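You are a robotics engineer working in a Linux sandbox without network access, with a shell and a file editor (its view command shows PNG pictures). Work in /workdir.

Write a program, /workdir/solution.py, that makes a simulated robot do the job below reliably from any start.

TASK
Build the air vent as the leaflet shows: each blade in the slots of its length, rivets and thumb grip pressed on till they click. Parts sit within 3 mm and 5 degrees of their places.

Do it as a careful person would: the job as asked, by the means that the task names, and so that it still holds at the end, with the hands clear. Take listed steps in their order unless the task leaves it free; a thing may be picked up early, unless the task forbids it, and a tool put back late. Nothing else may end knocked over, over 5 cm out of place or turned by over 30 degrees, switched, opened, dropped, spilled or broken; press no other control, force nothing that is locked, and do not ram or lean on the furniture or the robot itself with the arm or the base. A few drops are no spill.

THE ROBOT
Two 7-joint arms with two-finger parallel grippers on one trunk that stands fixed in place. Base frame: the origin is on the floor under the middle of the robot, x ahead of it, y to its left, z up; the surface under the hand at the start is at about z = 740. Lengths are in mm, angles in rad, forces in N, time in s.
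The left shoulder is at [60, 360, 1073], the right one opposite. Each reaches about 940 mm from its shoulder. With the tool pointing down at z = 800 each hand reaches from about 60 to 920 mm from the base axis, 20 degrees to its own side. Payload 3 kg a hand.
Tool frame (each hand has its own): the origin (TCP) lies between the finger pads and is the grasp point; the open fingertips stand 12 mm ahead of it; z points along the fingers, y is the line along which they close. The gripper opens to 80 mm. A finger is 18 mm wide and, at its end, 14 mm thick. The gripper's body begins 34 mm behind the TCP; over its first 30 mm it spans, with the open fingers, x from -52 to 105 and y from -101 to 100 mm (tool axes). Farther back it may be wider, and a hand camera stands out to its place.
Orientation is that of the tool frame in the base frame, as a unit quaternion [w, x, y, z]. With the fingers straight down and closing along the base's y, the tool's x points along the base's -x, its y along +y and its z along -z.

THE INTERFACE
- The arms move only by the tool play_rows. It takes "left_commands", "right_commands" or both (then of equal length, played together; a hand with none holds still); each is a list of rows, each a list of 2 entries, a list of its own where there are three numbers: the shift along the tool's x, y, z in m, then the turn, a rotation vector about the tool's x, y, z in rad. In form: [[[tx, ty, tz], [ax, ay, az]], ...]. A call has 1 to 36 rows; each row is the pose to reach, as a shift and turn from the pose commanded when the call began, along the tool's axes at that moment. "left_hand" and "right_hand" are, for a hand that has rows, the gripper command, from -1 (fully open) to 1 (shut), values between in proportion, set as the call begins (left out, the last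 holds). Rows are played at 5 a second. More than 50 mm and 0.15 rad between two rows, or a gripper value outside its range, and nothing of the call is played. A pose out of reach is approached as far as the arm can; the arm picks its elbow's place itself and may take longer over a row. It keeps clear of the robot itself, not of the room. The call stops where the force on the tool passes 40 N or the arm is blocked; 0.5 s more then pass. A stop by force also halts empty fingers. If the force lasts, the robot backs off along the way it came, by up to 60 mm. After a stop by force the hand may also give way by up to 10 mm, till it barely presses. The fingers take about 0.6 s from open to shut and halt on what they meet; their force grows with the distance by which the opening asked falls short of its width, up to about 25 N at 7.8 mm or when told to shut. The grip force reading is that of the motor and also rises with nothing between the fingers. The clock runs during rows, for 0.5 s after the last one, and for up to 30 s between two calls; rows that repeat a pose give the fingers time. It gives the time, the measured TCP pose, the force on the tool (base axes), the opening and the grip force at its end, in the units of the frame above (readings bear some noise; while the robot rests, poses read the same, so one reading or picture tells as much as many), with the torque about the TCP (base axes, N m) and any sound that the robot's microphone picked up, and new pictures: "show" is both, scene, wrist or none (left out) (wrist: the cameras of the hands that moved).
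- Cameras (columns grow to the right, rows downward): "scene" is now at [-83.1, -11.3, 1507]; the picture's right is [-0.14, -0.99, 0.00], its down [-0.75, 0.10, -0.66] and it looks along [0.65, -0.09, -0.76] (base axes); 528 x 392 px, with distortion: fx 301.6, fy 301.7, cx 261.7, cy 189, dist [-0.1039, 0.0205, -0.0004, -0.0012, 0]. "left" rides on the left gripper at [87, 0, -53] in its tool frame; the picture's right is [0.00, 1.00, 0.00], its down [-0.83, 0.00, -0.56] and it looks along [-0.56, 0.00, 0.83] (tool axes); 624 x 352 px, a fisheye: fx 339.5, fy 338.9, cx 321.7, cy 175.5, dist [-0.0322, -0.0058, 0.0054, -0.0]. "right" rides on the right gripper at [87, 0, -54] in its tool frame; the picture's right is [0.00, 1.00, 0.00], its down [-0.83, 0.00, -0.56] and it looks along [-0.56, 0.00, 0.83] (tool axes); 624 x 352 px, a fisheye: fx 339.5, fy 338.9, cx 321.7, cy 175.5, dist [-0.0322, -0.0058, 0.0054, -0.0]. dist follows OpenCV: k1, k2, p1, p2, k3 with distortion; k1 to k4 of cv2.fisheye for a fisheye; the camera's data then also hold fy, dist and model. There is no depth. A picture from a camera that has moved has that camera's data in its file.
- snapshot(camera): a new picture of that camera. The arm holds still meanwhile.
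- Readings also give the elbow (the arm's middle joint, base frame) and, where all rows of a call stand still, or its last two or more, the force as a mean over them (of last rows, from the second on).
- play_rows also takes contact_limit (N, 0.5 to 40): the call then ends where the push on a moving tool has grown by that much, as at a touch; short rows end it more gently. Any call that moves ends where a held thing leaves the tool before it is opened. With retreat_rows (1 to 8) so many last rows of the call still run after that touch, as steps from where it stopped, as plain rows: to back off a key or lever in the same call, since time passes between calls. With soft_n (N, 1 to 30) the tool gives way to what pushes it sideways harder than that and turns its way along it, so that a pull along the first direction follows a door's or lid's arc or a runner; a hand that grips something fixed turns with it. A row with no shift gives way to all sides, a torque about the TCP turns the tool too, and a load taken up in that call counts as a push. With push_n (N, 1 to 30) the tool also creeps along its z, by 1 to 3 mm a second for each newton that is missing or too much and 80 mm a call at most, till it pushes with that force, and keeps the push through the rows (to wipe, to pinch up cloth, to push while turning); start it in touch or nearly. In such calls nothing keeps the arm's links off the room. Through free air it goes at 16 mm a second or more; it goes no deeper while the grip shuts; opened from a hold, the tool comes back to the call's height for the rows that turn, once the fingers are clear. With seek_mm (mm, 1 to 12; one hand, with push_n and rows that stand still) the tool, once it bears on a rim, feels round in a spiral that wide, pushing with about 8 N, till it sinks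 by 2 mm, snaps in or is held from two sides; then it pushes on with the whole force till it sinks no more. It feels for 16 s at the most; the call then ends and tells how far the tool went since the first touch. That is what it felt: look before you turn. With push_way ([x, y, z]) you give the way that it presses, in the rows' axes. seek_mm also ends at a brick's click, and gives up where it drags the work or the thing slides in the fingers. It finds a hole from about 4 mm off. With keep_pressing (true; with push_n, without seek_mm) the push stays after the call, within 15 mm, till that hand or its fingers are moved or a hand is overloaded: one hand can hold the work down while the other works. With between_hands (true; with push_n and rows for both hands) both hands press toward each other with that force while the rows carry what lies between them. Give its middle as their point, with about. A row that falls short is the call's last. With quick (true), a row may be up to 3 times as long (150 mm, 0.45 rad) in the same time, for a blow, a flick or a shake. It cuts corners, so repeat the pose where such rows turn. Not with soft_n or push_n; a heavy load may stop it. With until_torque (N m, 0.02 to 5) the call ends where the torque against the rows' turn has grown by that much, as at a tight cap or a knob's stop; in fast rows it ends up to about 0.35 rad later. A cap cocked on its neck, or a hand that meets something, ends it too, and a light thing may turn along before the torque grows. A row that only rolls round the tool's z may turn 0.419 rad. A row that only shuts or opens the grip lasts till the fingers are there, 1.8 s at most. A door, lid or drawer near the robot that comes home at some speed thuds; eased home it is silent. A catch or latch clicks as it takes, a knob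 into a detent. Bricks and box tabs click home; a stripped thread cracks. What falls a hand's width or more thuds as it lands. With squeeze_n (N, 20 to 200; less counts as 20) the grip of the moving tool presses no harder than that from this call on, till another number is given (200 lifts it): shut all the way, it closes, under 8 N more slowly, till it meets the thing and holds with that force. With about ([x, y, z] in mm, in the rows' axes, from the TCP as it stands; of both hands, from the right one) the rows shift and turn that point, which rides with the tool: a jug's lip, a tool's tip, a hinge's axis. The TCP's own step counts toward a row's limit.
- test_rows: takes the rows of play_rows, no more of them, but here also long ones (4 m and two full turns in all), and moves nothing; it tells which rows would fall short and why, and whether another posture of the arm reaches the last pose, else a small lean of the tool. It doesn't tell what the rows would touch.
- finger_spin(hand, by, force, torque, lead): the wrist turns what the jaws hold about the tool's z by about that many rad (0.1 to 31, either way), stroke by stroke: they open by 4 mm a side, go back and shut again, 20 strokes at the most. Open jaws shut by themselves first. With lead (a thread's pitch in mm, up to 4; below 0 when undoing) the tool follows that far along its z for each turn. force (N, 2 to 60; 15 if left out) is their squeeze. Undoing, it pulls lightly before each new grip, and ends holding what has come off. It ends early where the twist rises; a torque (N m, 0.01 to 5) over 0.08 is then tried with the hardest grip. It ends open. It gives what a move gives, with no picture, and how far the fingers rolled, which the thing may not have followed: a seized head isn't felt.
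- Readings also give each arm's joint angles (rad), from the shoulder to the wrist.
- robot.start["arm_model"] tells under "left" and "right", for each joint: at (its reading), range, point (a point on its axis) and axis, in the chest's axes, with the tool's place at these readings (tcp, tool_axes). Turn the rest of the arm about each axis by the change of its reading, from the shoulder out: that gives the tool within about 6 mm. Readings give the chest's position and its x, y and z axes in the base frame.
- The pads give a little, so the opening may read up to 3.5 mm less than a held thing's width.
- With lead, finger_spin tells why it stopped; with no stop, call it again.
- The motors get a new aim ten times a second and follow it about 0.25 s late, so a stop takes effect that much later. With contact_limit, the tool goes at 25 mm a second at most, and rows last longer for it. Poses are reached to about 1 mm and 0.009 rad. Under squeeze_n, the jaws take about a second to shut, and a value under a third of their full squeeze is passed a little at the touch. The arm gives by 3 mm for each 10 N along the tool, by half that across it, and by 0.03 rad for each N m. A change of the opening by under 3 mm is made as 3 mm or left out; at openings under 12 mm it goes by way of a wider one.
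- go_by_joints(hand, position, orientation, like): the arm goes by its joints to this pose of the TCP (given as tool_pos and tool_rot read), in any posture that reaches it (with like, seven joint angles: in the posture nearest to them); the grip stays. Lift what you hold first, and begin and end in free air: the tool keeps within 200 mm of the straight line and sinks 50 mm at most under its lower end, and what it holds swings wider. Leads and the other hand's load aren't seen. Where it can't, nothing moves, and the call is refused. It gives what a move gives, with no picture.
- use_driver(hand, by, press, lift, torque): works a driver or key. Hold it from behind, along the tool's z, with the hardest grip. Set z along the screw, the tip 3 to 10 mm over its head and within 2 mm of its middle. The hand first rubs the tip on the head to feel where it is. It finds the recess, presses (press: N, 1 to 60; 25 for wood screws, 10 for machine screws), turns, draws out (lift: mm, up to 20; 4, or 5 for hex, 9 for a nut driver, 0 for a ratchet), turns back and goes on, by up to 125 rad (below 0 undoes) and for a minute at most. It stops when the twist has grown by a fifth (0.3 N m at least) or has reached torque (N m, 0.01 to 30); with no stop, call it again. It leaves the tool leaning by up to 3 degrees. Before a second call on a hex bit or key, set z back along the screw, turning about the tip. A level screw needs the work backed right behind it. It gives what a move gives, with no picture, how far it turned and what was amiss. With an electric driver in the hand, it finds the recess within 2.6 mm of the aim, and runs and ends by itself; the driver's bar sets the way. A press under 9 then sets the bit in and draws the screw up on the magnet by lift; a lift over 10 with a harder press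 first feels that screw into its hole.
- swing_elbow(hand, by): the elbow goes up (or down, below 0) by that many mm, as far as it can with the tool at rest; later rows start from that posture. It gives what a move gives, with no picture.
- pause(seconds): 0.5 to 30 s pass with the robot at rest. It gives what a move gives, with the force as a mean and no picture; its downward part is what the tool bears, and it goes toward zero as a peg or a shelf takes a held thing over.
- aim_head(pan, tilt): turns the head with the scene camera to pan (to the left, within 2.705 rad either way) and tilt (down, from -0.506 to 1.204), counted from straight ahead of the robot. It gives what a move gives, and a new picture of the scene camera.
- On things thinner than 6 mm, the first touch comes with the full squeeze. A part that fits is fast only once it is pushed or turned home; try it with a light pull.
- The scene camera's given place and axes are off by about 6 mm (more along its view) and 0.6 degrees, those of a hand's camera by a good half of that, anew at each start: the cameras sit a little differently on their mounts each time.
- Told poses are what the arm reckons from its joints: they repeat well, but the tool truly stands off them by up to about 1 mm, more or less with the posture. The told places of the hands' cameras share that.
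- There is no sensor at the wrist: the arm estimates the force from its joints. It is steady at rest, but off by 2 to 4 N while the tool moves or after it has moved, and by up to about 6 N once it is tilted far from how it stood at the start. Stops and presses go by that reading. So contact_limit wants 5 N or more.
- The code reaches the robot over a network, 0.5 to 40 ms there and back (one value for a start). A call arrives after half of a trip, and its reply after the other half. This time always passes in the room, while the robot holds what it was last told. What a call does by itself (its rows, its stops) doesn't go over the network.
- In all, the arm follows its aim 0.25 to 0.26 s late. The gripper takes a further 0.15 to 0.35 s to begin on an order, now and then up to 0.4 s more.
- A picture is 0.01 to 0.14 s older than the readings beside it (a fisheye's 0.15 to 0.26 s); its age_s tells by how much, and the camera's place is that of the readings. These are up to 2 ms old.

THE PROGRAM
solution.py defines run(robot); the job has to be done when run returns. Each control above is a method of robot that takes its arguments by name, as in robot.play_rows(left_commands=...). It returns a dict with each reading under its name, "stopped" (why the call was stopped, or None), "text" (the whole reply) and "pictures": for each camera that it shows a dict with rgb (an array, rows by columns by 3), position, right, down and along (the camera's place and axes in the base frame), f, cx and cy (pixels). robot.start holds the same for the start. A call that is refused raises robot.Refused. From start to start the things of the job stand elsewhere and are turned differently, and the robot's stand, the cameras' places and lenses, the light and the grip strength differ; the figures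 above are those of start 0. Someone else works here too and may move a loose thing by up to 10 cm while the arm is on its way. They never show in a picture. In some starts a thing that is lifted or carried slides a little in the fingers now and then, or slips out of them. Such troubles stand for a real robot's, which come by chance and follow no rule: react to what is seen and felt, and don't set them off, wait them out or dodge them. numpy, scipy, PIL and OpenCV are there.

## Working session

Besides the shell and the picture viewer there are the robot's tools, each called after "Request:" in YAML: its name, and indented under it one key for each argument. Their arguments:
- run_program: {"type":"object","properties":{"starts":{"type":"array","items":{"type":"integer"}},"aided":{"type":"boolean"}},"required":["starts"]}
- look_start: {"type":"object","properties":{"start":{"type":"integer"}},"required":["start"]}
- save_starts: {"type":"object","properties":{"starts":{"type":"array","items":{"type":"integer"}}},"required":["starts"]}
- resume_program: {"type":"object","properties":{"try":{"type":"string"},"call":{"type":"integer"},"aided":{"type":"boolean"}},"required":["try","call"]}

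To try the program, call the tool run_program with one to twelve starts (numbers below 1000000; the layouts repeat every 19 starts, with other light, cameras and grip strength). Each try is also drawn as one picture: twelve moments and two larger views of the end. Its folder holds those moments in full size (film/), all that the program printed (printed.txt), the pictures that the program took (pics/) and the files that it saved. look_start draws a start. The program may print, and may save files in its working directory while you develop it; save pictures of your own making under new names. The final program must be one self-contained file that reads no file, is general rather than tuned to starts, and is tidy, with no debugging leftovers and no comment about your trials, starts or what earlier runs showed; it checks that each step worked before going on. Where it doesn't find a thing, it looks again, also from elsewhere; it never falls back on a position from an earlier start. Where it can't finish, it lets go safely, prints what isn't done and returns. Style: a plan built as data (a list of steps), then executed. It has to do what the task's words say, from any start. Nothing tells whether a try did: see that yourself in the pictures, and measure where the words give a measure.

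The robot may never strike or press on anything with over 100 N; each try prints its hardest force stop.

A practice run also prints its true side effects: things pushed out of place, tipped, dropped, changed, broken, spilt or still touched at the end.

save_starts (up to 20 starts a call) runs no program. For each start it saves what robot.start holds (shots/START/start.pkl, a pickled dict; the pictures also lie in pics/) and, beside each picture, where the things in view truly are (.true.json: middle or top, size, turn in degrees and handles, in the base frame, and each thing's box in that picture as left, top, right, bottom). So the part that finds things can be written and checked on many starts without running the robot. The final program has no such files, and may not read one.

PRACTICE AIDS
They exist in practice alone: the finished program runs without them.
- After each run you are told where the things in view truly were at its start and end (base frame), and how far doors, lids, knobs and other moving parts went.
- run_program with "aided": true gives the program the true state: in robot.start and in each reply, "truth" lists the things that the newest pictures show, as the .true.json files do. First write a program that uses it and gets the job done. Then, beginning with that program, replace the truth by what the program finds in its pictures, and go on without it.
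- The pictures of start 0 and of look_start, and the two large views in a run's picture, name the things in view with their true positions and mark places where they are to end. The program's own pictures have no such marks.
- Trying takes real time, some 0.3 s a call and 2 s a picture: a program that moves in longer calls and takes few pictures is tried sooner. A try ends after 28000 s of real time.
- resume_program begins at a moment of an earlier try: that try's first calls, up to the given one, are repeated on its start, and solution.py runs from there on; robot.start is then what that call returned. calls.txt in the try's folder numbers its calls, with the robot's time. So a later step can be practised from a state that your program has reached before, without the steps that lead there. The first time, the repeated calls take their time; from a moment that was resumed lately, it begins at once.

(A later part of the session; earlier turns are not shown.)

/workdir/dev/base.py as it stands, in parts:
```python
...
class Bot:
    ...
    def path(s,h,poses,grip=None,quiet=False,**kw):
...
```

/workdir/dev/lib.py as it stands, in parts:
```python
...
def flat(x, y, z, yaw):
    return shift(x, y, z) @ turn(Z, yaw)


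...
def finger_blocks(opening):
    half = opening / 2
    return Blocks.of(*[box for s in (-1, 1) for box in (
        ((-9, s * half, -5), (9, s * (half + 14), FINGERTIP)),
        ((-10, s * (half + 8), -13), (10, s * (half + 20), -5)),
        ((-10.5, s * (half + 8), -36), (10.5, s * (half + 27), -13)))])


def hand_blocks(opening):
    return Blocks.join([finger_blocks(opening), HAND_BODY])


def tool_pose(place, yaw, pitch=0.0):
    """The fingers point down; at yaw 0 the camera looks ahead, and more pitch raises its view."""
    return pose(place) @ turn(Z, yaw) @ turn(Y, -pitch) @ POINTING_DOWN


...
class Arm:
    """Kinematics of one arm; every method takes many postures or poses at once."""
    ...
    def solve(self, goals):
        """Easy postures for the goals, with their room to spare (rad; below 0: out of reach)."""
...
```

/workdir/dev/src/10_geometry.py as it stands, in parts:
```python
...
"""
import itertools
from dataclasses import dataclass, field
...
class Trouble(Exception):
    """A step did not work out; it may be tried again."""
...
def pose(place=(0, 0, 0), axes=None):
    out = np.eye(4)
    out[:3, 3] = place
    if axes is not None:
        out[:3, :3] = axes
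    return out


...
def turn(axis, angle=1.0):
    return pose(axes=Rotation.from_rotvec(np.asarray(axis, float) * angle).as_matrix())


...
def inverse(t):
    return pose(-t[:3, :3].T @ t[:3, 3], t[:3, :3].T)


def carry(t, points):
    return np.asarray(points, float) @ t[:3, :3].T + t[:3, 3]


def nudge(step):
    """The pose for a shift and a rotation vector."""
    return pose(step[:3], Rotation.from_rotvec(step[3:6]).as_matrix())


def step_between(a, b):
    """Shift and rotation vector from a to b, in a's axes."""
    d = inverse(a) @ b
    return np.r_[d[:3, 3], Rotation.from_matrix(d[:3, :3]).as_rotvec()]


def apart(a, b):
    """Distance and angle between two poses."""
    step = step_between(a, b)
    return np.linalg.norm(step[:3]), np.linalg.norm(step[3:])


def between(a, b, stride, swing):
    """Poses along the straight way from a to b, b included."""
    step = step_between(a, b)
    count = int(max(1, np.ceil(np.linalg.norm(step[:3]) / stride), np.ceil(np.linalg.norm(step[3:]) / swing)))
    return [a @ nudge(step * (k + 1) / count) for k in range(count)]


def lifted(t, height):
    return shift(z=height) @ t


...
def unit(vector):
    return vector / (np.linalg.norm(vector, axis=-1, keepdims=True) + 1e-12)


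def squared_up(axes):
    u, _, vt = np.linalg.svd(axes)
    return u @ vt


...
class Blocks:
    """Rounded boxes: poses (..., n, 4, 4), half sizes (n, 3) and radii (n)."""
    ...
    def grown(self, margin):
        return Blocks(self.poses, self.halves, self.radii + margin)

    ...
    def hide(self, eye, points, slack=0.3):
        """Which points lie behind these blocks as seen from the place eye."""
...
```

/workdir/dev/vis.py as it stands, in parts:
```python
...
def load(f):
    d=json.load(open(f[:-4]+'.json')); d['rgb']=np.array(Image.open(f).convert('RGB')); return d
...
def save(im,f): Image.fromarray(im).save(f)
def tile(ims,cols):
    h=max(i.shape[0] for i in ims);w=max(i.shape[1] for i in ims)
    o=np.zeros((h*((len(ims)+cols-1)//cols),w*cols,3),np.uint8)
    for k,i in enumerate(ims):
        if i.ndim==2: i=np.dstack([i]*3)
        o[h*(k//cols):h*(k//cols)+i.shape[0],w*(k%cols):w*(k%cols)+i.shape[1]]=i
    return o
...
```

```bash
cd /workdir && cat > dev/src/30_shapes.py <<'E'
# ---------------------------------------------------------------- outlines

@dataclass
class Outline:
    """Points on a thing's edges, each with its direction and the normals of the two faces that meet there."""
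    points: np.ndarray
    along: np.ndarray
    faces: np.ndarray
    sharp: np.ndarray
    bright: np.ndarray

    @staticmethod
    def edge(a, b, first, second, sharp=True, bright=False, step=2.0, trim=0.9):
        """An edge that is not sharp shows only as a silhouette; bright: the first face is the lighter side."""
        a, b = np.array(a, float), np.array(b, float)
        length = np.linalg.norm(b - a)
        count = max(1, round((length - 2 * trim) / step))
        spots = length / 2 + ((np.arange(count) + 0.5) / count - 0.5) * max(length - 2 * trim, 0)
        along = np.tile(unit(b - a), (count, 1))
        return Outline(a + spots[:, None] * along, along, np.tile(unit(np.array([first, second], float)), (count, 1, 1)),
                       np.full(count, sharp), np.full(count, bright))

    @staticmethod
    def join(pieces):
        return Outline(*(np.concatenate(column) for column in zip(*(vars(piece).values() for piece in pieces))))

    @staticmethod
    def rim(corners, z, up=1, **style):
        """The border of a level face; its corners run anticlockwise, or clockwise round an opening."""
        return Outline.join([Outline.edge((*a, z), (*b, z), up * Z, (b[1] - a[1], a[0] - b[0], 0), **style)
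                             for a, b in zip(corners, [*corners[1:], corners[0]])])

    @staticmethod
    def hole(x, y, z, radius, up=1):
        corners = [(x + radius * np.cos(a), y - radius * np.sin(a)) for a in np.arange(12) * np.pi / 6]
        return Outline.rim(corners, z, up, bright=True)

    @staticmethod
    def prism(corners, low, high, **style):
        pieces = [Outline.rim(corners, high, **style), Outline.rim(corners, low, -1, **style)]
        for before, corner, after in zip(*(np.roll(corners, k, axis=0) for k in (1, 0, -1))):
            first, second = (np.cross((*way, 0), Z) for way in (corner - before, after - corner))
            if np.cross(first, second)[2] > 0:
                pieces.append(Outline.edge((*corner, low), (*corner, high), first, second, **style))
        return Outline.join(pieces)

    @staticmethod
    def lathe(profile, sides=32):
        """A turned part; the profile lists (radius, z) from the bottom up."""
        normals = unit(np.array([(b[1] - a[1], 0, a[0] - b[0]) for a, b in itertools.pairwise(profile)]))
        half = turn(Z, np.pi / sides)[:3, :3]
        pieces = []
        for (r, z), (r2, z2), normal, following in zip(profile, profile[1:], normals, [*normals[1:], None]):
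            if z2 > z:
                pieces.append(Outline.edge((r, 0, z), (r2, 0, z2), half.T @ normal, half @ normal, False, step=1, trim=0.5))
            if following is not None and np.cross(following, normal)[1] > 0:
                pieces.append(Outline.edge((r2, -0.1, z2), (r2, 0.1, z2), normal, following, normal @ following < 0.3))
        return Outline.join([Outline.join(pieces).at(turn(Z, 2 * np.pi * k / sides)) for k in range(sides)])

    def at(self, t):
        axes = t[:3, :3].T
        return Outline(carry(t, self.points), self.along @ axes, self.faces @ axes, self.sharp, self.bright)

    def only(self, keep):
        return Outline(*(column[keep] for column in vars(self).values()))

    def turned_to(self, eyes):
        """Which points show from the places eyes (..., 3), leaving aside what may hide them."""
        facing = np.einsum('...nk,nfk->...nf', unit(eyes[..., None, :] - self.points), self.faces)
        silhouette = (facing[..., 0] > 0) != (facing[..., 1] > 0)
        crease = self.sharp & (facing.min(axis=-1) > 0.17)
        return np.where(self.bright, facing[..., 0] > 0.05, silhouette | crease)

    def outward(self):
        """The way out of the first face across the edge."""
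        first, second = self.faces[:, 0], self.faces[:, 1]
        return unit(second - first * (first * second).sum(axis=1, keepdims=True))


def finger_outline(opening):
    """The edges of the dark pads and of the metal behind them, as the hand's own camera sees them."""
    pieces = []
    for s in (-1, 1):
        inner, joint, outer = (s * (opening / 2 + depth) for depth in (1.0, 9.02, 13.9))
        front, root, tip = 9.6, -5.4, 8.33
        pieces += [Outline.edge((front, joint, root), (front, joint, tip), X, -s * Y, bright=True, step=1, trim=1.5),
                   Outline.edge((front, joint, root), (-front, joint, root), -Z, -s * Y, bright=True, step=1, trim=2),
                   Outline.edge((front, inner, tip), (front, joint, tip), X, Z, step=1),
                   Outline.edge((9.92, joint, tip), (9.92, outer, tip), X, Z, step=1),
                   Outline.edge((9.92, outer, root), (9.92, outer, tip), X, s * Y, step=1, trim=1.5),
                   Outline.edge((-front, inner, root), (-front, joint, root), -Z, -X, step=1, trim=1.5)]
    return Outline.join(pieces)


E
cat > dev/src/40_sight.py <<'E'
# ---------------------------------------------------------------- seeing

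FREE, FIRM = 1e3, 1e-4


class Guess:
    """A pose and how far it may be off: along and about the axes that it is given in."""

    def __init__(self, value, spread=(FIRM,) * 6):
        self.pose = self.prior = value
        self.spread = np.array(spread, float)

    def move(self, step):
        self.pose = pose(self.pose[:3, 3] + step[:3], Rotation.from_rotvec(step[3:]).as_matrix() @ self.pose[:3, :3])

    def offset(self):
        return np.r_[self.pose[:3, 3] - self.prior[:3, 3],
                     Rotation.from_matrix(self.pose[:3, :3] @ self.prior[:3, :3].T).as_rotvec()]


def placed(chain):
    return functools.reduce(np.matmul, (guess.pose for guess in chain), np.eye(4))


class View:
    """A picture of a hand's camera, with the tool pose that it was taken from and the blocks that ride in it."""

    def __init__(self, picture, tool, mount, screens):
        self.rgb = np.asarray(picture['rgb'])
        self.smooth = cv2.GaussianBlur(self.rgb.astype(np.float32), (0, 0), 0.65)
        self.focal = np.array([picture['f'], picture['fy']])
        self.middle = np.array([picture['cx'], picture['cy']])
        self.bend = np.r_[1, picture['dist']][::-1]
        self.tool = Guess(tool, (0.4, 0.4, 0.4, 0.0015, 0.0015, 0.0015))
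        self.chain = (self.tool, mount)
        self.screens = screens

    @property
    def camera(self):
        return placed(self.chain)

    def pixels(self, points):
        local = carry(inverse(self.camera), points)
        radius = np.hypot(local[..., 0], local[..., 1]) + 1e-9
        angle = np.minimum(np.arctan2(radius, local[..., 2]), 1.3)
        return local[..., :2] * (angle * np.polyval(self.bend, angle ** 2) / radius)[..., None] * self.focal + self.middle

    def holds(self, pixels, border=4):
        return np.all((pixels > border) & (pixels < np.array(self.rgb.shape[1::-1]) - 1 - border), axis=-1)

    def sample(self, image, pixels):
        grid = pixels.astype(np.float32).reshape(len(pixels), -1, 2)
        return cv2.remap(image, grid, None, cv2.INTER_LINEAR, borderMode=cv2.BORDER_REPLICATE).reshape(*pixels.shape[:-1], -1)

    def across(self, points, along, outward):
        """The pixels of edge points, and the edges' outward normals in the picture."""
        pixels = self.pixels(points)
        normals = unit(self.pixels(points + 0.1 * along) - pixels)[..., ::-1] * (-1, 1)
        side = ((self.pixels(points + 0.1 * outward) - pixels) * normals).sum(axis=-1, keepdims=True)
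        return pixels, np.where(side < 0, -normals, normals)

    @functools.cached_property
    def slopes(self):
        """The picture's gradients along columns and rows, as shares of its brightness."""
        soft = cv2.GaussianBlur(self.smooth, (0, 0), 0.9)
        level = soft.mean(axis=2, keepdims=True) + 20
        return [np.ascontiguousarray(np.gradient(soft, axis=axis) / level) for axis in (1, 0)]


class Sighting:
    """An outline in a view; chain places it, blocks are its own body and screens the other things in the way."""

    def __init__(self, view, outline, chain, blocks=None, screens=None):
        self.view, self.outline, self.chain, self.blocks = view, outline, chain, blocks
        self.screens = [group for group in (view.screens, screens) if group is not None]
        self.shown = self.found = self.marks = self.normals = None

    def showing(self, own=True):
        """The part of the outline that the camera should see."""
        here, eye = placed(self.chain), self.view.camera[:3, 3]
        outline = self.outline.only(self.view.holds(self.view.pixels(carry(here, self.outline.points))))
        if own:
            outline = outline.only(outline.turned_to(carry(inverse(here), eye)))
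        for screens in self.screens + ([self.blocks.at(here)] if own and self.blocks else []):
            outline = outline.only(~screens.hide(eye, carry(here, outline.points)))
        return outline

    def measure(self, reach):
        """Finds each point's edge in the picture, within reach pixels."""
        self.shown = self.showing()
        if not len(self.shown.points):
            self.found, self.marks, self.normals = np.zeros(0, bool), np.zeros((0, 2)), np.zeros((0, 2))
            return
        outline = self.shown.at(placed(self.chain))
        pixels, self.normals = self.view.across(outline.points, outline.along, outline.outward())
        spots = np.arange(-reach - 1, reach + 1.01, 0.25)
        grid = pixels[:, None] + spots[:, None] * self.normals[:, None]
        sideways = self.normals[:, None, ::-1] * (-1, 1)
        colours = np.mean([self.view.sample(self.view.smooth, grid + k * sideways) for k in (-1.2, 0, 1.2)], axis=0)
        fall, spots = colours[:, :-4] - colours[:, 4:], spots[2:-2]
        steep = np.where(outline.bright[:, None], fall.mean(axis=2), np.sqrt((fall ** 2).mean(axis=2)))
        share = steep / (colours[:, 2:-2].mean(axis=2) + 20)
        peaks = (steep[:, 1:-1] >= steep[:, :-2]) & (steep[:, 1:-1] > steep[:, 2:]) & (share[:, 1:-1] > 0.045)
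        merit = peaks * np.tanh(share[:, 1:-1] / 0.15) * np.exp(-0.5 * (spots[1:-1] / reach) ** 2)
        best, rows = merit.argmax(axis=1) + 1, np.arange(len(pixels))
        before, top, after = (steep[rows, best + k] for k in (-1, 0, 1))
        spot = spots[best] + 0.25 * np.clip(0.5 * (before - after) / (before - 2 * top + after - 1e-9), -1, 1)
        self.found, self.marks = merit.max(axis=1) > 0, pixels + spot[:, None] * self.normals

    def misses(self):
        points = carry(placed(self.chain), self.shown.points[self.found])
        return ((self.view.pixels(points) - self.marks[self.found]) * self.normals[self.found]).sum(axis=1)

    def slopes(self, free):
        """How the misses change with each of the free guesses."""
        points = carry(placed(self.chain), self.shown.points[self.found])
        pixels = self.view.pixels(points)
        pull = np.stack([((self.view.pixels(points + 0.01 * axis) - pixels) * self.normals[self.found]).sum(axis=1)
                         for axis in (X, Y, Z)], axis=1) / 0.01
        slopes = np.zeros((len(points), len(free), 6))
        for sign, chain in ((1, self.chain), (-1, self.view.chain)):
            for k, guess in enumerate(chain):
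                if guess in free:
                    axes, middle = placed(chain[:k])[:3, :3], placed(chain[:k + 1])[:3, 3]
                    slopes[:, free.index(guess)] += sign * np.hstack([pull @ axes, np.cross(points - middle, pull) @ axes])
        return slopes.reshape(len(points), 6 * len(free))

    def agreement(self, poses):
        """How well the picture's edges bear out each of these poses of the chain's last guess."""
        poses = placed(self.chain[:-1]) @ poses
        rolls = np.ptp(poses[:, :3, :3], axis=0).max() > 0.5
        outline = self.showing(own=not rolls)
        outline = outline.only(np.random.default_rng(0).permutation(len(outline.points))[:700 if rolls else 220])
        if len(outline.points) < 8:
            return np.zeros(len(poses))
        scores = []
        for batch in np.array_split(poses, len(poses) // 500 + 1):
            axes, middles = batch[:, :3, :3], batch[:, None, :3, 3]
            pixels, normals = self.view.across(outline.points @ axes.swapaxes(1, 2) + middles,
                                               outline.along @ axes.swapaxes(1, 2), outline.outward() @ axes.swapaxes(1, 2))
            rise = sum(self.view.sample(slope, pixels) * normals[..., k, None] for k, slope in enumerate(self.view.slopes))
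            share = np.where(outline.bright, -rise.mean(axis=2), np.sqrt((rise ** 2).mean(axis=2)))
            shows = outline.turned_to(((self.view.camera[:3, 3] - middles) @ axes)[:, 0]) if rolls else np.ones(share.shape)
            scores.append((np.tanh(share / 0.15) * shows * self.view.holds(pixels)).sum(axis=1) / (shows.sum(axis=1) + 5))
        return np.concatenate(scores)


def support(sightings):
    """The share of the outlines that lies on edges of the pictures."""
    return sum((np.abs(s.misses()) < 1).sum() for s in sightings) / max(sum(len(s.found) for s in sightings), 12)


def fit(sightings, free, reaches=(3.5, 2.5, 1.5, 1.5)):
    """Moves the free guesses till the outlines lie on the pictures' edges."""
    trust = np.concatenate([guess.spread for guess in free]) ** -2.0
    for reach in reaches:
        for sighting in sightings:
            sighting.measure(reach)
        for _ in range(3):
            misses = np.concatenate([sighting.misses() for sighting in sightings])
            slopes = np.vstack([sighting.slopes(free) for sighting in sightings])
            weighted = slopes.T / (1 + (misses / (0.35 * reach)) ** 2)
            offsets = np.concatenate([guess.offset() for guess in free])
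            steps = np.linalg.solve(weighted @ slopes + np.diag(trust), -weighted @ misses - trust * offsets)
            for guess, step in zip(free, steps.reshape(-1, 6)):
                guess.move(step)


def spots(reach, step):
    return np.arange(-np.floor(reach / step), np.floor(reach / step) + 1) * step


def scan(sightings, guess, *ranges):
    """Moves the guess to the best of a grid of steps, with one range of values for each of its six ways."""
    steps = np.stack(np.meshgrid(*ranges, indexing='ij'), axis=-1).reshape(-1, 6).astype(float)
    poses = np.tile(guess.pose, (len(steps), 1, 1))
    poses[:, :3, 3] += steps[:, :3]
    poses[:, :3, :3] = Rotation.from_rotvec(steps[:, 3:]).as_matrix() @ guess.pose[:3, :3]
    scores = np.mean([sighting.agreement(poses) for sighting in sightings], axis=0)
    guess.pose = poses[scores.argmax()]
    return scores.max()


E
cat > dev/src/50_hand.py <<'E'
# ---------------------------------------------------------------- the hands

STILL = [[0.0, 0.0, 0.0], [0.0, 0.0, 0.0]]
GIVE = 0.3


class Hand:
    """One arm with its gripper and camera."""

    def __init__(self, robot, side):
        start = robot.start
        self.robot, self.side = robot, side
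        self.arm = Arm(start['arm_model'][side], pose(start['chest position'], np.array(start['chest axes']).T))
        self.note(start)
        self.aim = self.tool
        self.told_mount = inverse(self.tool) @ self.told_camera(start['pictures'][side])
        self.mount = Guess(self.told_mount, (3, 3, 3, 0.005, 0.005, 0.005))
        self.load = None
        self.in_hand = None

    @staticmethod
    def told_camera(picture):
        return pose(picture['position'], squared_up(np.array([picture[way] for way in ('right', 'down', 'along')]).T))

    def note(self, reply):
        w, x, y, z = reply[f'{self.side}_tool_rot']
        self.tool = pose(reply[f'{self.side}_tool_pos'], Rotation.from_quat([x, y, z, w]).as_matrix())
        self.joints = np.array(reply[f'{self.side}_joint angles'])
        self.opening = reply[f'{self.side}_width']
        self.force = np.array(reply[f'{self.side}_ft_force'])
        self.stopped, self.text = reply['stopped'], reply['text']

    def blocks(self, opening=None):
        """The hand with what it holds, in the tool's frame."""
        blocks = hand_blocks(self.opening if opening is None else opening)
        return Blocks.join([blocks, self.load.kind.blocks.at(self.in_hand)]) if self.load else blocks

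    def body(self):
        """The whole arm as it stands."""
        links = self.arm.links(self.joints[None])
        return Blocks.join([self.blocks().at(self.tool), Blocks(links.poses[0], links.halves, links.radii)])

    def play(self, poses, **options):
        """Goes through the poses; tells whether it got to the end."""
        for first in range(0, len(poses), 36):
            batch = poses[first:first + 36]
            steps = [step_between(self.aim, goal) for goal in batch]
            rows = [[(step[:3] / 1000).tolist(), step[3:].tolist()] for step in steps]
            self.note(self.robot.play_rows(**{f'{self.side}_commands': rows}, **options))
            distance, angle = apart(self.tool, batch[-1])
            if self.stopped or distance > 12 or angle > 0.1:
                self.aim = self.tool
                return False
            self.aim = batch[-1]
        return True

    def move(self, goal, speed=80):
        if not self.play(between(self.aim, goal, speed / 5, 0.1)):
            raise Trouble(f'the {self.side} hand was stopped: {self.stopped or "out of reach"}')

    def settle(self, goal, within=0.35, lever=60):
        """Goes to the goal and takes out what the arm misses it by; lever weighs the angle."""
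        self.move(goal, 40)
        for _ in range(4):
            self.wait(0.5)
            miss = step_between(self.tool, goal)
            if max(np.linalg.norm(miss[:3]), lever * np.linalg.norm(miss[3:])) < within:
                break
            self.move(self.aim @ nudge(0.7 * miss))

    def feel(self, way, speed=4.0, limit=6):
        """Creeps along way (a shift in the base frame); tells whether it touched something."""
        return not self.play(between(self.aim, pose(way) @ self.aim, speed / 5, 0.1), contact_limit=limit)

    def press(self, force, seconds=2.0, **options):
        """Pushes straight down with that force."""
        self.note(self.robot.play_rows(**{f'{self.side}_commands': [STILL] * round(5 * seconds)}, push_n=force,
                                       push_way=(-self.aim[2, :3]).tolist(), **options))
        self.aim = self.tool if self.stopped else lifted(self.tool, -GIVE * force)

    def fingers(self, opening):
        self.note(self.robot.play_rows(**{f'{self.side}_commands': [STILL],
                                          f'{self.side}_hand': float(np.clip(1 - opening / 40, -1, 1))}))
        if self.stopped:
            self.aim = self.tool

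    def wait(self, seconds):
        self.note(self.robot.pause(seconds=seconds))

    def swing(self, goal, joints):
        """Goes to the goal by a straight way of the joints."""
        x, y, z, w = Rotation.from_matrix(goal[:3, :3]).as_quat().tolist()
        try:
            self.note(self.robot.go_by_joints(hand=self.side, position=goal[:3, 3].tolist(), orientation=[w, x, y, z],
                                              like=joints.tolist()))
        except self.robot.Refused as refusal:
            raise Trouble(f'the {self.side} arm refused a move: {refusal}') from None
        self.aim = self.tool if self.stopped else goal
        if self.stopped:
            raise Trouble(f'the {self.side} hand was stopped: {self.stopped}')

    def look(self, others=()):
        """A view from where the hand stands, once it is at rest; others are more blocks in the way."""
        self.wait(0.8)
        picture = self.robot.snapshot(camera=self.side)['pictures'][self.side]
        tool = self.told_camera(picture) @ inverse(self.told_mount)
        return View(picture, tool, self.mount, Blocks.join([finger_blocks(self.opening).grown(0.7).at(tool), *others]))


E
sed -i 's/^import itertools/import functools\nimport itertools/' dev/src/10_geometry.py
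cat > dev/rec.py <<'E'


# ---- development wrapper
import pickle, time, sys, os
np.set_printoptions(suppress=True, precision=2, linewidth=200)
class Rec:
    def __init__(s, robot):
        s.r = robot; s.start = robot.start; s.Refused = robot.Refused; s.f = open('calls.pkl', 'wb'); s.n = 0; s.last = robot.start; s.truth = {}
        pickle.dump(('start', {}, s.slim(robot.start)), s.f)
    def slim(s, rep):
        rep = dict(rep)
        if rep.get('pictures'):
            rep['pictures'] = {k: {**p, 'rgb': cv2.imencode('.png', np.asarray(p['rgb']))[1]} for k, p in rep['pictures'].items()}
        return rep
    def __getattr__(s, name):
        def call(**kw):
            s.n += 1
            try: rep = getattr(s.r, name)(**kw)
            except s.Refused as e:
                pickle.dump((name, kw, str(e)), s.f); s.f.flush(); raise
            pickle.dump((name, kw, s.slim(rep)), s.f); s.f.flush(); s.last = rep
            return rep
        return call
def extra(text):
    return [l for l in text.split('head pan, tilt')[-1].split('\n')[1:] if l.strip()]
E
cat > dev/build.sh <<'E'
#!/bin/bash
# usage: build.sh [experiment file]
cd /workdir
if [ -n "$1" ]; then cat dev/src/*.py dev/rec.py "$1" > solution.py; else cat dev/src/*.py > solution.py; fi
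cat dev/src/*.py > dev/lib.py
python3 -m py_compile solution.py && wc -l solution.py
E
cat > dev/e2.py <<'E'
def run(robot):
    robot = Rec(robot)
    L, R = Hand(robot, 'left'), Hand(robot, 'right')
    def go(h, T):
        q, room = h.arm.solve([T])
        if room[0] < 0.05: print('room', h.side, T[:3, 3], room)
        h.swing(T, q[0])
    for h, s in ((L, 1), (R, -1)):
        go(h, tool_pose((470, s * 290, 1080), 0, 0.05)); h.look()
        go(h, tool_pose((450, s * 290, 1060), 0, -0.4)); h.look()
    go(L, tool_pose((400, 400, 1000), 0))
    go(R, tool_pose((520, -60, 1060), 0, -0.25)); R.look()
E
dev/build.sh dev/e2.py
```

```text
694 solution.py
```

Request:
run_program:
  starts: [0,1,2,3,4,5,6,7,8,9]

```text
start 0: the program ran to its end; ended at 15 s after 16 calls; force stops 0; side effects: none; picture: runs/009_start0/film.png
truly, at the start (base frame, mm): vent frame middle [598.0, -62.0, 750.0], turned -80.0 degrees; black vent blade middle [530.0, 190.0, 758.0], turned -112.0 degrees; black vent blade middle [458.0, 219.0, 758.0], turned -112.0 degrees; black vent blade middle [579.0, 170.0, 758.0], turned -112.0 degrees; silver vent blade middle [506.0, 199.0, 760.0], turned -112.0 degrees; black vent blade middle [434.0, 229.0, 758.0], turned -112.0 degrees; black vent blade middle [555.0, 180.0, 758.0], turned -112.0 degrees; black vent blade middle [482.0, 209.0, 758.0], turned -112.0 degrees; keeper rail middle [324.0, -350.0, 744.0], turned 171.0 degrees; keeper rail middle [578.0, -278.0, 744.0], turned 126.0 degrees; push rivet middle [781.0, -373.0, 746.0], turned 31.0 degrees; push rivet middle [506.0, -379.0, 746.0], turned 79.0 degrees; push rivet middle [722.0, -284.0, 746.0], turned -70.0 degrees; push rivet middle [427.0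, -264.0, 746.0], turned -108.0 degrees; red thumb grip middle [407.0, -90.0, 746.0], turned 100.0 degrees; blade rack middle [506.0, 199.0, 748.0], turned -112.0 degrees
truly, at the end (base frame, mm): vent frame middle [598.0, -62.0, 750.0], turned -80.0 degrees; black vent blade middle [530.0, 190.0, 758.0], turned -112.0 degrees; black vent blade middle [458.0, 219.0, 758.0], turned -112.0 degrees; black vent blade middle [579.0, 170.0, 758.0], turned -112.0 degrees; silver vent blade middle [506.0, 199.0, 760.0], turned -112.0 degrees; black vent blade middle [434.0, 229.0, 758.0], turned -112.0 degrees; black vent blade middle [555.0, 180.0, 758.0], turned -112.0 degrees; black vent blade middle [482.0, 209.0, 758.0], turned -112.0 degrees; keeper rail middle [324.0, -350.0, 744.0], turned 171.0 degrees; keeper rail middle [578.0, -278.0, 744.0], turned 126.0 degrees; push rivet middle [781.0, -373.0, 746.0], turned 31.0 degrees; push rivet middle [506.0, -379.0, 746.0], turned 79.0 degrees; push rivet middle [722.0, -284.0, 746.0], turned -70.0 degrees; push rivet middle [427.0, -264.0, 746.0], turned -108.0 degrees; red thumb grip middle [407.0, -90.0, 746.0], turned 100.0 degrees; blade rack middle [506.0, 199.0, 748.0], turned -112.0 degrees

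start 1: the program ran to its end; ended at 16 s after 16 calls; force stops 0; side effects: none; picture: runs/009_start1/film.png
truly, at the start (base frame, mm): vent frame middle [494.0, 15.0, 750.0], turned -1.0 degrees; black vent blade middle [570.0, 246.0, 758.0], turned -102.0 degrees; black vent blade middle [494.0, 263.0, 758.0], turned -102.0 degrees; black vent blade middle [621.0, 235.0, 758.0], turned -102.0 degrees; silver vent blade middle [545.0, 252.0, 760.0], turned -102.0 degrees; black vent blade middle [469.0, 268.0, 758.0], turned -102.0 degrees; black vent blade middle [596.0, 240.0, 758.0], turned -102.0 degrees; black vent blade middle [519.0, 257.0, 758.0], turned -102.0 degrees; keeper rail middle [572.0, -134.0, 744.0], turned -113.0 degrees; keeper rail middle [537.0, -249.0, 744.0], turned -104.0 degrees; push rivet middle [468.0, -376.0, 746.0], turned -122.0 degrees; push rivet middle [699.0, 17.0, 746.0], turned -139.0 degrees; push rivet middle [689.0, -147.0, 746.0], turned 100.0 degrees; push rivet middle [431.0, -164.0, 746.0], turned -22.0 degrees; red thumb grip middle [680.0, -216.0, 746.0], turned -60.0 degrees; rivet stand middle [620.0, -320.0, 750.0], turned -90.0 degrees
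truly, at the end (base frame, mm): vent frame middle [494.0, 15.0, 750.0], turned -1.0 degrees; black vent blade middle [570.0, 246.0, 758.0], turned -102.0 degrees; black vent blade middle [494.0, 263.0, 758.0], turned -102.0 degrees; black vent blade middle [621.0, 235.0, 758.0], turned -102.0 degrees; silver vent blade middle [545.0, 252.0, 760.0], turned -102.0 degrees; black vent blade middle [469.0, 268.0, 758.0], turned -102.0 degrees; black vent blade middle [596.0, 240.0, 758.0], turned -102.0 degrees; black vent blade middle [519.0, 257.0, 758.0], turned -102.0 degrees; keeper rail middle [572.0, -134.0, 744.0], turned -113.0 degrees; keeper rail middle [537.0, -249.0, 744.0], turned -104.0 degrees; push rivet middle [468.0, -376.0, 746.0], turned -122.0 degrees; push rivet middle [699.0, 17.0, 746.0], turned -139.0 degrees; push rivet middle [689.0, -147.0, 746.0], turned 100.0 degrees; push rivet middle [431.0, -164.0, 746.0], turned -22.0 degrees; red thumb grip middle [680.0, -216.0, 746.0], turned -60.0 degrees; blade rack middle [545.0, 252.0, 748.0], turned -102.0 degrees

start 2: the program ran to its end; ended at 16 s after 16 calls; force stops 0; side effects: none; picture: runs/009_start2/film.png
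truly, at the start (base frame, mm): vent frame middle [690.0, -69.0, 750.0], turned -90.0 degrees; black vent blade middle [656.0, 216.0, 758.0], turned -89.0 degrees; black vent blade middle [578.0, 214.0, 758.0], turned -89.0 degrees; black vent blade middle [708.0, 217.0, 758.0], turned -89.0 degrees; silver vent blade middle [630.0, 215.0, 760.0], turned -89.0 degrees; black vent blade middle [552.0, 214.0, 758.0], turned -89.0 degrees; black vent blade middle [682.0, 217.0, 758.0], turned -89.0 degrees; black vent blade middle [604.0, 215.0, 758.0], turned -89.0 degrees; keeper rail middle [562.0, -283.0, 744.0], turned -176.0 degrees; keeper rail middle [629.0, -477.0, 744.0], turned 132.0 degrees; push rivet middle [695.0, -233.0, 746.0], turned 98.0 degrees; push rivet middle [934.0, -408.0, 746.0], turned 74.0 degrees; push rivet middle [392.0, -261.0, 746.0], turned 39.0 degrees; push rivet middle [559.0, -73.0, 746.0], turned 66.0 degrees; red thumb grip middle [693.0, -289.0, 746.0], turned 40.0 degrees; blade rack middle [630.0, 215.0, 748.0], turned -89.0 degrees
truly, at the end (base frame, mm): vent frame middle [690.0, -69.0, 750.0], turned -90.0 degrees; black vent blade middle [656.0, 216.0, 758.0], turned -89.0 degrees; black vent blade middle [578.0, 214.0, 758.0], turned -89.0 degrees; black vent blade middle [708.0, 217.0, 758.0], turned -89.0 degrees; silver vent blade middle [630.0, 215.0, 760.0], turned -89.0 degrees; black vent blade middle [552.0, 214.0, 758.0], turned -89.0 degrees; black vent blade middle [682.0, 217.0, 758.0], turned -89.0 degrees; black vent blade middle [604.0, 215.0, 758.0], turned -89.0 degrees; keeper rail middle [562.0, -283.0, 744.0], turned -176.0 degrees; keeper rail middle [629.0, -477.0, 744.0], turned 132.0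 degrees; push rivet middle [695.0, -233.0, 746.0], turned 98.0 degrees; push rivet middle [392.0, -261.0, 746.0], turned 39.0 degrees; push rivet middle [559.0, -73.0, 746.0], turned 66.0 degrees; red thumb grip middle [693.0, -289.0, 746.0], turned 40.0 degrees; blade rack middle [630.0, 215.0, 748.0], turned -89.0 degrees

start 3: the program ran to its end; ended at 16 s after 16 calls; force stops 0; side effects: none; picture: runs/009_start3/film.png
truly, at the start (base frame, mm): vent frame middle [418.0, 68.0, 750.0], turned -5.0 degrees; black vent blade middle [616.0, 336.0, 758.0], turned -86.0 degrees; black vent blade middle [538.0, 330.0, 758.0], turned -86.0 degrees; black vent blade middle [668.0, 339.0, 758.0], turned -86.0 degrees; silver vent blade middle [590.0, 334.0, 760.0], turned -86.0 degrees; black vent blade middle [512.0, 328.0, 758.0], turned -86.0 degrees; black vent blade middle [642.0, 337.0, 758.0], turned -86.0 degrees; black vent blade middle [564.0, 332.0, 758.0], turned -86.0 degrees; keeper rail middle [340.0, -249.0, 744.0], turned -95.0 degrees; keeper rail middle [526.0, -108.0, 744.0], turned 79.0 degrees; push rivet middle [623.0, 34.0, 746.0], turned -157.0 degrees; push rivet middle [790.0, -227.0, 746.0], turned 80.0 degrees; push rivet middle [671.0, -160.0, 746.0], turned 18.0 degrees; push rivet middle [417.0, -161.0, 746.0], turned 38.0 degrees; red thumb grip middle [571.0, -177.0, 746.0], turned -45.0 degrees; rivet stand middle [620.0, -270.0, 750.0], turned -90.0 degrees
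truly, at the end (base frame, mm): vent frame middle [418.0, 68.0, 750.0], turned -5.0 degrees; black vent blade middle [616.0, 336.0, 758.0], turned -86.0 degrees; black vent blade middle [538.0, 330.0, 758.0], turned -86.0 degrees; black vent blade middle [668.0, 339.0, 758.0], turned -86.0 degrees; silver vent blade middle [590.0, 334.0, 760.0], turned -86.0 degrees; black vent blade middle [512.0, 328.0, 758.0], turned -86.0 degrees; black vent blade middle [642.0, 337.0, 758.0], turned -86.0 degrees; black vent blade middle [564.0, 332.0, 758.0], turned -86.0 degrees; keeper rail middle [340.0, -249.0, 744.0], turned -95.0 degrees; keeper rail middle [526.0, -108.0, 744.0], turned 79.0 degrees; push rivet middle [623.0, 34.0, 746.0], turned -157.0 degrees; push rivet middle [790.0, -227.0, 746.0], turned 80.0 degrees; push rivet middle [671.0, -160.0, 746.0], turned 18.0 degrees; push rivet middle [417.0, -161.0, 746.0], turned 38.0 degrees; red thumb grip middle [571.0, -177.0, 746.0], turned -45.0 degrees; blade rack middle [590.0, 334.0, 748.0], turned -86.0 degrees

start 4: the program ran to its end; ended at 15 s after 16 calls; force stops 0; side effects: none; picture: runs/009_start4/film.png
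truly, at the start (base frame, mm): vent frame middle [577.0, 116.0, 750.0], turned 142.0 degrees; black vent blade middle [584.0, 376.0, 758.0], turned -102.0 degrees; black vent blade middle [508.0, 392.0, 758.0], turned -102.0 degrees; black vent blade middle [635.0, 365.0, 758.0], turned -102.0 degrees; silver vent blade middle [559.0, 382.0, 760.0], turned -102.0 degrees; black vent blade middle [482.0, 398.0, 758.0], turned -102.0 degrees; black vent blade middle [610.0, 371.0, 758.0], turned -102.0 degrees; black vent blade middle [533.0, 387.0, 758.0], turned -102.0 degrees; keeper rail middle [577.0, -102.0, 744.0], turned -47.0 degrees; keeper rail middle [344.0, -100.0, 744.0], turned -26.0 degrees; push rivet middle [635.0, -293.0, 746.0], turned -127.0 degrees; push rivet middle [676.0, -82.0, 746.0], turned 162.0 degrees; push rivet middle [519.0, -210.0, 746.0], turned -71.0 degrees; push rivet middle [780.0, -238.0, 746.0], turned -111.0 degrees; red thumb grip middle [458.0, -73.0, 746.0], turned 143.0 degrees; blade rack middle [559.0, 382.0, 748.0], turned -102.0 degrees
truly, at the end (base frame, mm): vent frame middle [577.0, 116.0, 750.0], turned 142.0 degrees; black vent blade middle [584.0, 376.0, 758.0], turned -102.0 degrees; black vent blade middle [508.0, 392.0, 758.0], turned -102.0 degrees; black vent blade middle [635.0, 365.0, 758.0], turned -102.0 degrees; silver vent blade middle [559.0, 382.0, 760.0], turned -102.0 degrees; black vent blade middle [482.0, 398.0, 758.0], turned -102.0 degrees; black vent blade middle [610.0, 371.0, 758.0], turned -102.0 degrees; black vent blade middle [533.0, 387.0, 758.0], turned -102.0 degrees; keeper rail middle [577.0, -102.0, 744.0], turned -47.0 degrees; keeper rail middle [344.0, -100.0, 744.0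], turned -26.0 degrees; push rivet middle [635.0, -293.0, 746.0], turned -127.0 degrees; push rivet middle [676.0, -82.0, 746.0], turned 162.0 degrees; push rivet middle [519.0, -210.0, 746.0], turned -71.0 degrees; push rivet middle [780.0, -238.0, 746.0], turned -111.0 degrees; red thumb grip middle [458.0, -73.0, 746.0], turned 143.0 degrees; blade rack middle [559.0, 382.0, 748.0], turned -102.0 degrees

start 5: the program ran to its end; ended at 15 s after 16 calls; force stops 0; side effects: none; picture: runs/009_start5/film.png
truly, at the start (base frame, mm): vent frame middle [580.0, 20.0, 750.0], turned -90.0 degrees; black vent blade middle [503.0, 292.0, 758.0], turned -86.0 degrees; black vent blade middle [425.0, 287.0, 758.0], turned -86.0 degrees; black vent blade middle [555.0, 296.0, 758.0], turned -86.0 degrees; silver vent blade middle [477.0, 290.0, 760.0], turned -86.0 degrees; black vent blade middle [399.0, 285.0, 758.0], turned -86.0 degrees; black vent blade middle [529.0, 294.0, 758.0], turned -86.0 degrees; black vent blade middle [451.0, 289.0, 758.0], turned -86.0 degrees; keeper rail middle [372.0, -48.0, 744.0], turned -114.0 degrees; keeper rail middle [561.0, -166.0, 744.0], turned 81.0 degrees; push rivet middle [639.0, -232.0, 746.0], turned 169.0 degrees; push rivet middle [707.0, 35.0, 746.0], turned 151.0 degrees; push rivet middle [416.0, -227.0, 746.0], turned -86.0 degrees; push rivet middle [748.0, -237.0, 746.0], turned 44.0 degrees; red thumb grip middle [469.0, -237.0, 746.0], turned 8.0 degrees; rivet stand middle [620.0, -270.0, 750.0], turned -90.0 degrees
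truly, at the end (base frame, mm): vent frame middle [580.0, 20.0, 750.0], turned -90.0 degrees; black vent blade middle [503.0, 292.0, 758.0], turned -86.0 degrees; black vent blade middle [425.0, 287.0, 758.0], turned -86.0 degrees; black vent blade middle [555.0, 296.0, 758.0], turned -86.0 degrees; silver vent blade middle [477.0, 290.0, 760.0], turned -86.0 degrees; black vent blade middle [399.0, 285.0, 758.0], turned -86.0 degrees; black vent blade middle [529.0, 294.0, 758.0], turned -86.0 degrees; black vent blade middle [451.0, 289.0, 758.0], turned -86.0 degrees; keeper rail middle [372.0, -48.0, 744.0], turned -114.0 degrees; keeper rail middle [561.0, -166.0, 744.0], turned 81.0 degrees; push rivet middle [639.0, -232.0, 746.0], turned 169.0 degrees; push rivet middle [707.0, 35.0, 746.0], turned 151.0 degrees; push rivet middle [416.0, -227.0, 746.0], turned -86.0 degrees; push rivet middle [748.0, -237.0, 746.0], turned 44.0 degrees; red thumb grip middle [469.0, -237.0, 746.0], turned 8.0 degrees; blade rack middle [477.0, 290.0, 748.0], turned -86.0 degrees

start 6: the program ran to its end; ended at 16 s after 16 calls; force stops 0; side effects: none; picture: runs/009_start6/film.png
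truly, at the start (base frame, mm): vent frame middle [529.0, -41.0, 750.0], turned 2.0 degrees; black vent blade middle [624.0, 202.0, 758.0], turned -106.0 degrees; black vent blade middle [549.0, 223.0, 758.0], turned -106.0 degrees; black vent blade middle [674.0, 188.0, 758.0], turned -106.0 degrees; silver vent blade middle [599.0, 209.0, 760.0], turned -106.0 degrees; black vent blade middle [523.0, 230.0, 758.0], turned -106.0 degrees; black vent blade middle [649.0, 195.0, 758.0], turned -106.0 degrees; black vent blade middle [574.0, 216.0, 758.0], turned -106.0 degrees; keeper rail middle [502.0, -254.0, 744.0], turned -82.0 degrees; keeper rail middle [798.0, -328.0, 744.0], turned 8.0 degrees; push rivet middle [445.0, -414.0, 746.0], turned -54.0 degrees; push rivet middle [400.0, -181.0, 746.0], turned -154.0 degrees; push rivet middle [686.0, -140.0, 746.0], turned 63.0 degrees; push rivet middle [671.0, -214.0, 746.0], turned -170.0 degrees; red thumb grip middle [331.0, -255.0, 746.0], turned 168.0 degrees; blade rack middle [599.0, 209.0, 748.0], turned -106.0 degrees
truly, at the end (base frame, mm): vent frame middle [529.0, -41.0, 750.0], turned 2.0 degrees; black vent blade middle [624.0, 202.0, 758.0], turned -106.0 degrees; black vent blade middle [549.0, 223.0, 758.0], turned -106.0 degrees; black vent blade middle [674.0, 188.0, 758.0], turned -106.0 degrees; silver vent blade middle [599.0, 209.0, 760.0], turned -106.0 degrees; black vent blade middle [523.0, 230.0, 758.0], turned -106.0 degrees; black vent blade middle [649.0, 195.0, 758.0], turned -106.0 degrees; black vent blade middle [574.0, 216.0, 758.0], turned -106.0 degrees; keeper rail middle [502.0, -254.0, 744.0], turned -82.0 degrees; keeper rail middle [798.0, -328.0, 744.0],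 turned 8.0 degrees; push rivet middle [445.0, -414.0, 746.0], turned -54.0 degrees; push rivet middle [400.0, -181.0, 746.0], turned -154.0 degrees; push rivet middle [686.0, -140.0, 746.0], turned 63.0 degrees; push rivet middle [671.0, -214.0, 746.0], turned -170.0 degrees; red thumb grip middle [331.0, -255.0, 746.0], turned 168.0 degrees; blade rack middle [599.0, 209.0, 748.0], turned -106.0 degrees

start 7: the program ran to its end; ended at 16 s after 16 calls; force stops 0; side effects: none; picture: runs/009_start7/film.png
truly, at the start (base frame, mm): vent frame middle [461.0, -16.0, 750.0], turned 169.0 degrees; black vent blade middle [611.0, 217.0, 758.0], turned -117.0 degrees; black vent blade middle [541.0, 252.0, 758.0], turned -117.0 degrees; black vent blade middle [657.0, 194.0, 758.0], turned -117.0 degrees; silver vent blade middle [587.0, 229.0, 760.0], turned -117.0 degrees; black vent blade middle [518.0, 264.0, 758.0], turned -117.0 degrees; black vent blade middle [634.0, 205.0, 758.0], turned -117.0 degrees; black vent blade middle [564.0, 240.0, 758.0], turned -117.0 degrees; keeper rail middle [379.0, -172.0, 744.0], turned -88.0 degrees; keeper rail middle [328.0, -338.0, 744.0], turned 46.0 degrees; push rivet middle [636.0, -109.0, 746.0], turned 124.0 degrees; push rivet middle [504.0, -189.0, 746.0], turned -8.0 degrees; push rivet middle [515.0, -242.0, 746.0], turned -65.0 degrees; push rivet middle [769.0, -337.0, 746.0], turned 11.0 degrees; red thumb grip middle [610.0, -476.0, 746.0], turned -127.0 degrees; rivet stand middle [620.0, -370.0, 750.0], turned -90.0 degrees
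truly, at the end (base frame, mm): vent frame middle [461.0, -16.0, 750.0], turned 169.0 degrees; black vent blade middle [611.0, 217.0, 758.0], turned -117.0 degrees; black vent blade middle [541.0, 252.0, 758.0], turned -117.0 degrees; black vent blade middle [657.0, 194.0, 758.0], turned -117.0 degrees; silver vent blade middle [587.0, 229.0, 760.0], turned -117.0 degrees; black vent blade middle [518.0, 264.0, 758.0], turned -117.0 degrees; black vent blade middle [634.0, 205.0, 758.0], turned -117.0 degrees; black vent blade middle [564.0, 240.0, 758.0], turned -117.0 degrees; keeper rail middle [379.0, -172.0, 744.0], turned -88.0 degrees; keeper rail middle [328.0, -338.0, 744.0], turned 46.0 degrees; push rivet middle [636.0, -109.0, 746.0], turned 124.0 degrees; push rivet middle [504.0, -189.0, 746.0], turned -8.0 degrees; push rivet middle [515.0, -242.0, 746.0], turned -65.0 degrees; push rivet middle [769.0, -337.0, 746.0], turned 11.0 degrees; red thumb grip middle [610.0, -476.0, 746.0], turned -127.0 degrees; blade rack middle [587.0, 229.0, 748.0], turned -117.0 degrees

start 8: the program ran to its end; ended at 16 s after 16 calls; force stops 0; side effects: none; picture: runs/009_start8/film.png
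truly, at the start (base frame, mm): vent frame middle [605.0, -52.0, 750.0], turned -96.0 degrees; black vent blade middle [669.0, 228.0, 758.0], turned -91.0 degrees; black vent blade middle [591.0, 229.0, 758.0], turned -91.0 degrees; black vent blade middle [721.0, 228.0, 758.0], turned -91.0 degrees; silver vent blade middle [643.0, 229.0, 760.0], turned -91.0 degrees; black vent blade middle [565.0, 229.0, 758.0], turned -91.0 degrees; black vent blade middle [695.0, 228.0, 758.0], turned -91.0 degrees; black vent blade middle [617.0, 229.0, 758.0], turned -91.0 degrees; keeper rail middle [435.0, -100.0, 744.0], turned 145.0 degrees; keeper rail middle [360.0, -257.0, 744.0], turned -61.0 degrees; push rivet middle [629.0, -261.0, 746.0], turned 163.0 degrees; push rivet middle [671.0, -439.0, 746.0], turned -166.0 degrees; push rivet middle [698.0, -398.0, 746.0], turned 27.0 degrees; push rivet middle [764.0, -361.0, 746.0], turned -145.0 degrees; red thumb grip middle [529.0, -378.0, 746.0], turned 75.0 degrees; blade rack middle [643.0, 229.0, 748.0], turned -91.0 degrees
truly, at the end (base frame, mm): vent frame middle [605.0, -52.0, 750.0], turned -96.0 degrees; black vent blade middle [669.0, 228.0, 758.0], turned -91.0 degrees; black vent blade middle [591.0, 229.0, 758.0], turned -91.0 degrees; black vent blade middle [721.0, 228.0, 758.0], turned -91.0 degrees; silver vent blade middle [643.0, 229.0, 760.0], turned -91.0 degrees; black vent blade middle [565.0, 229.0, 758.0], turned -91.0 degrees; black vent blade middle [695.0, 228.0, 758.0], turned -91.0 degrees; black vent blade middle [617.0, 229.0, 758.0], turned -91.0 degrees; keeper rail middle [435.0, -100.0, 744.0], turned 145.0 degrees; keeper rail middle [360.0, -257.0, 744.0], turned -61.0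 degrees; push rivet middle [629.0, -261.0, 746.0], turned 163.0 degrees; push rivet middle [671.0, -439.0, 746.0], turned -166.0 degrees; push rivet middle [698.0, -398.0, 746.0], turned 27.0 degrees; push rivet middle [764.0, -361.0, 746.0], turned -145.0 degrees; red thumb grip middle [529.0, -378.0, 746.0], turned 75.0 degrees; blade rack middle [643.0, 229.0, 748.0], turned -91.0 degrees

start 9: the program ran to its end; ended at 16 s after 16 calls; force stops 0; side effects: none; picture: runs/009_start9/film.png
truly, at the start (base frame, mm): vent frame middle [570.0, -4.0, 750.0], turned 152.0 degrees; black vent blade middle [623.0, 241.0, 758.0], turned -110.0 degrees; black vent blade middle [550.0, 268.0, 758.0], turned -110.0 degrees; black vent blade middle [672.0, 223.0, 758.0], turned -110.0 degrees; silver vent blade middle [599.0, 250.0, 760.0], turned -110.0 degrees; black vent blade middle [526.0, 277.0, 758.0], turned -110.0 degrees; black vent blade middle [648.0, 232.0, 758.0], turned -110.0 degrees; black vent blade middle [574.0, 259.0, 758.0], turned -110.0 degrees; keeper rail middle [717.0, -202.0, 744.0], turned -64.0 degrees; keeper rail middle [439.0, -221.0, 744.0], turned 44.0 degrees; push rivet middle [697.0, -278.0, 746.0], turned 47.0 degrees; push rivet middle [688.0, -399.0, 746.0], turned 19.0 degrees; push rivet middle [851.0, -242.0, 746.0], turned 103.0 degrees; push rivet middle [743.0, -55.0, 746.0], turned 50.0 degrees; red thumb grip middle [917.0, -227.0, 746.0], turned 45.0 degrees; blade rack middle [599.0, 250.0, 748.0], turned -110.0 degrees
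truly, at the end (base frame, mm): vent frame middle [570.0, -4.0, 750.0], turned 152.0 degrees; black vent blade middle [623.0, 241.0, 758.0], turned -110.0 degrees; black vent blade middle [550.0, 268.0, 758.0], turned -110.0 degrees; black vent blade middle [672.0, 223.0, 758.0], turned -110.0 degrees; silver vent blade middle [599.0, 250.0, 760.0], turned -110.0 degrees; black vent blade middle [526.0, 277.0, 758.0], turned -110.0 degrees; black vent blade middle [648.0, 232.0, 758.0], turned -110.0 degrees; black vent blade middle [574.0, 259.0, 758.0], turned -110.0 degrees; keeper rail middle [717.0, -202.0, 744.0], turned -64.0 degrees; keeper rail middle [439.0, -221.0, 744.0], turned 44.0 degrees; push rivet middle [697.0, -278.0, 746.0], turned 47.0 degrees; push rivet middle [688.0, -399.0, 746.0], turned 19.0 degrees; push rivet middle [851.0, -242.0, 746.0], turned 103.0 degrees; push rivet middle [743.0, -55.0, 746.0], turned 50.0 degrees; red thumb grip middle [917.0, -227.0, 746.0], turned 45.0 degrees; blade rack middle [599.0, 250.0, 748.0], turned -110.0 degrees
```

```bash
cd /workdir && cat > dev/dv.py <<'E'
import sys,pickle,glob,os,time; sys.path.insert(0,'/workdir/dev')
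from lib import *
import lib
from vis import save,tile,load
np.set_printoptions(suppress=True,linewidth=200,precision=2)
def calls(run):
    f=open(f'/workdir/runs/{run}/calls.pkl','rb'); out=[]
    while True:
        try: n,kw,rep=pickle.load(f)
        except EOFError: return out
        if isinstance(rep,dict) and rep.get('pictures'):
            for p in rep['pictures'].values(): p['rgb']=cv2.imdecode(p['rgb'],1)
        out.append((n,kw,rep))
class Fake:
    class Refused(Exception): pass
    def __init__(s,start): s.start=start
def views(run):
    cs=calls(run); r=Fake(cs[0][2]); H={h:Hand(r,h) for h in('left','right')}; V=[]
    for i,(n,kw,rep) in enumerate(cs[1:],1):
        if not isinstance(rep,dict): continue
        if 'left_width' in rep:
            for h in H.values(): h.note(rep)
        if n=='snapshot' and kw['camera'] in H:
            h=H[kw['camera']]; p=rep['pictures'][h.side]; tool=h.told_camera(p)@inverse(h.told_mount)
            v=View(p,tool,h.mount,finger_blocks(h.opening).grown(0.7).at(tool)); v.side=h.side; v.opening=h.opening; v.call=i; V.append(v)
    return H,V
def plane(v,T,xr,yr,res,img=None):
    xs=np.arange(xr[0],xr[1]+1e-9,res); ys=np.arange(yr[1],yr[0]-1e-9,-res)
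    P=carry(T,np.stack([*np.meshgrid(xs,ys),np.zeros((len(ys),len(xs)))],-1)); uv=v.pixels(P).astype(np.float32)
    return cv2.remap(v.rgb if img is None else img,uv,None,cv2.INTER_CUBIC)
def bright(im,g=0.65): return (255*(im/255.)**g).astype(np.uint8)
def overlay(S,k=2,crop=True,pad=25,g=0.65):
    v=S[0].view; im=bright(cv2.resize(v.rgb,None,fx=k,fy=k,interpolation=cv2.INTER_CUBIC),g); U=[]
    for s in S:
        if s.shown is None: s.measure(1.5)
        if not len(s.found): continue
        uv=v.pixels(carry(placed(s.chain),s.shown.points)); good=s.found.copy(); good[s.found]=abs(s.misses())<1; U.append(uv)
        for u,gd in zip(uv,good):
            c=tuple(int(round((x+.5)*k-.5)) for x in u); cv2.rectangle(im,c,(c[0]+1,c[1]+1) if k>2 else c,(0,255,0) if gd else (255,0,0),-1)
    if crop and U:
        U=np.vstack(U); a=np.maximum(U.min(0)-pad,0)*k; b=(U.max(0)+pad)*k; im=im[int(a[1]):int(b[1]),int(a[0]):int(b[0])]
    return im[::-1,::-1].copy()
LAY=pickle.load(open('/workdir/dev/layouts.pkl','rb'))
E
cat > dev/c3.py <<'E'
from dv import *
ims=[]
for s in (2,6,9):
    H,V=views(f'009_start{s}')
    for v in (V[0],V[2],V[3]): ims.append(plane(v,flat(0,0,742,-np.pi/2),(-800,900),(150,1250),2.8))
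save(tile(ims,3),'pics/a.png')
E
python3 dev/c3.py
```

```text
(no output)
```

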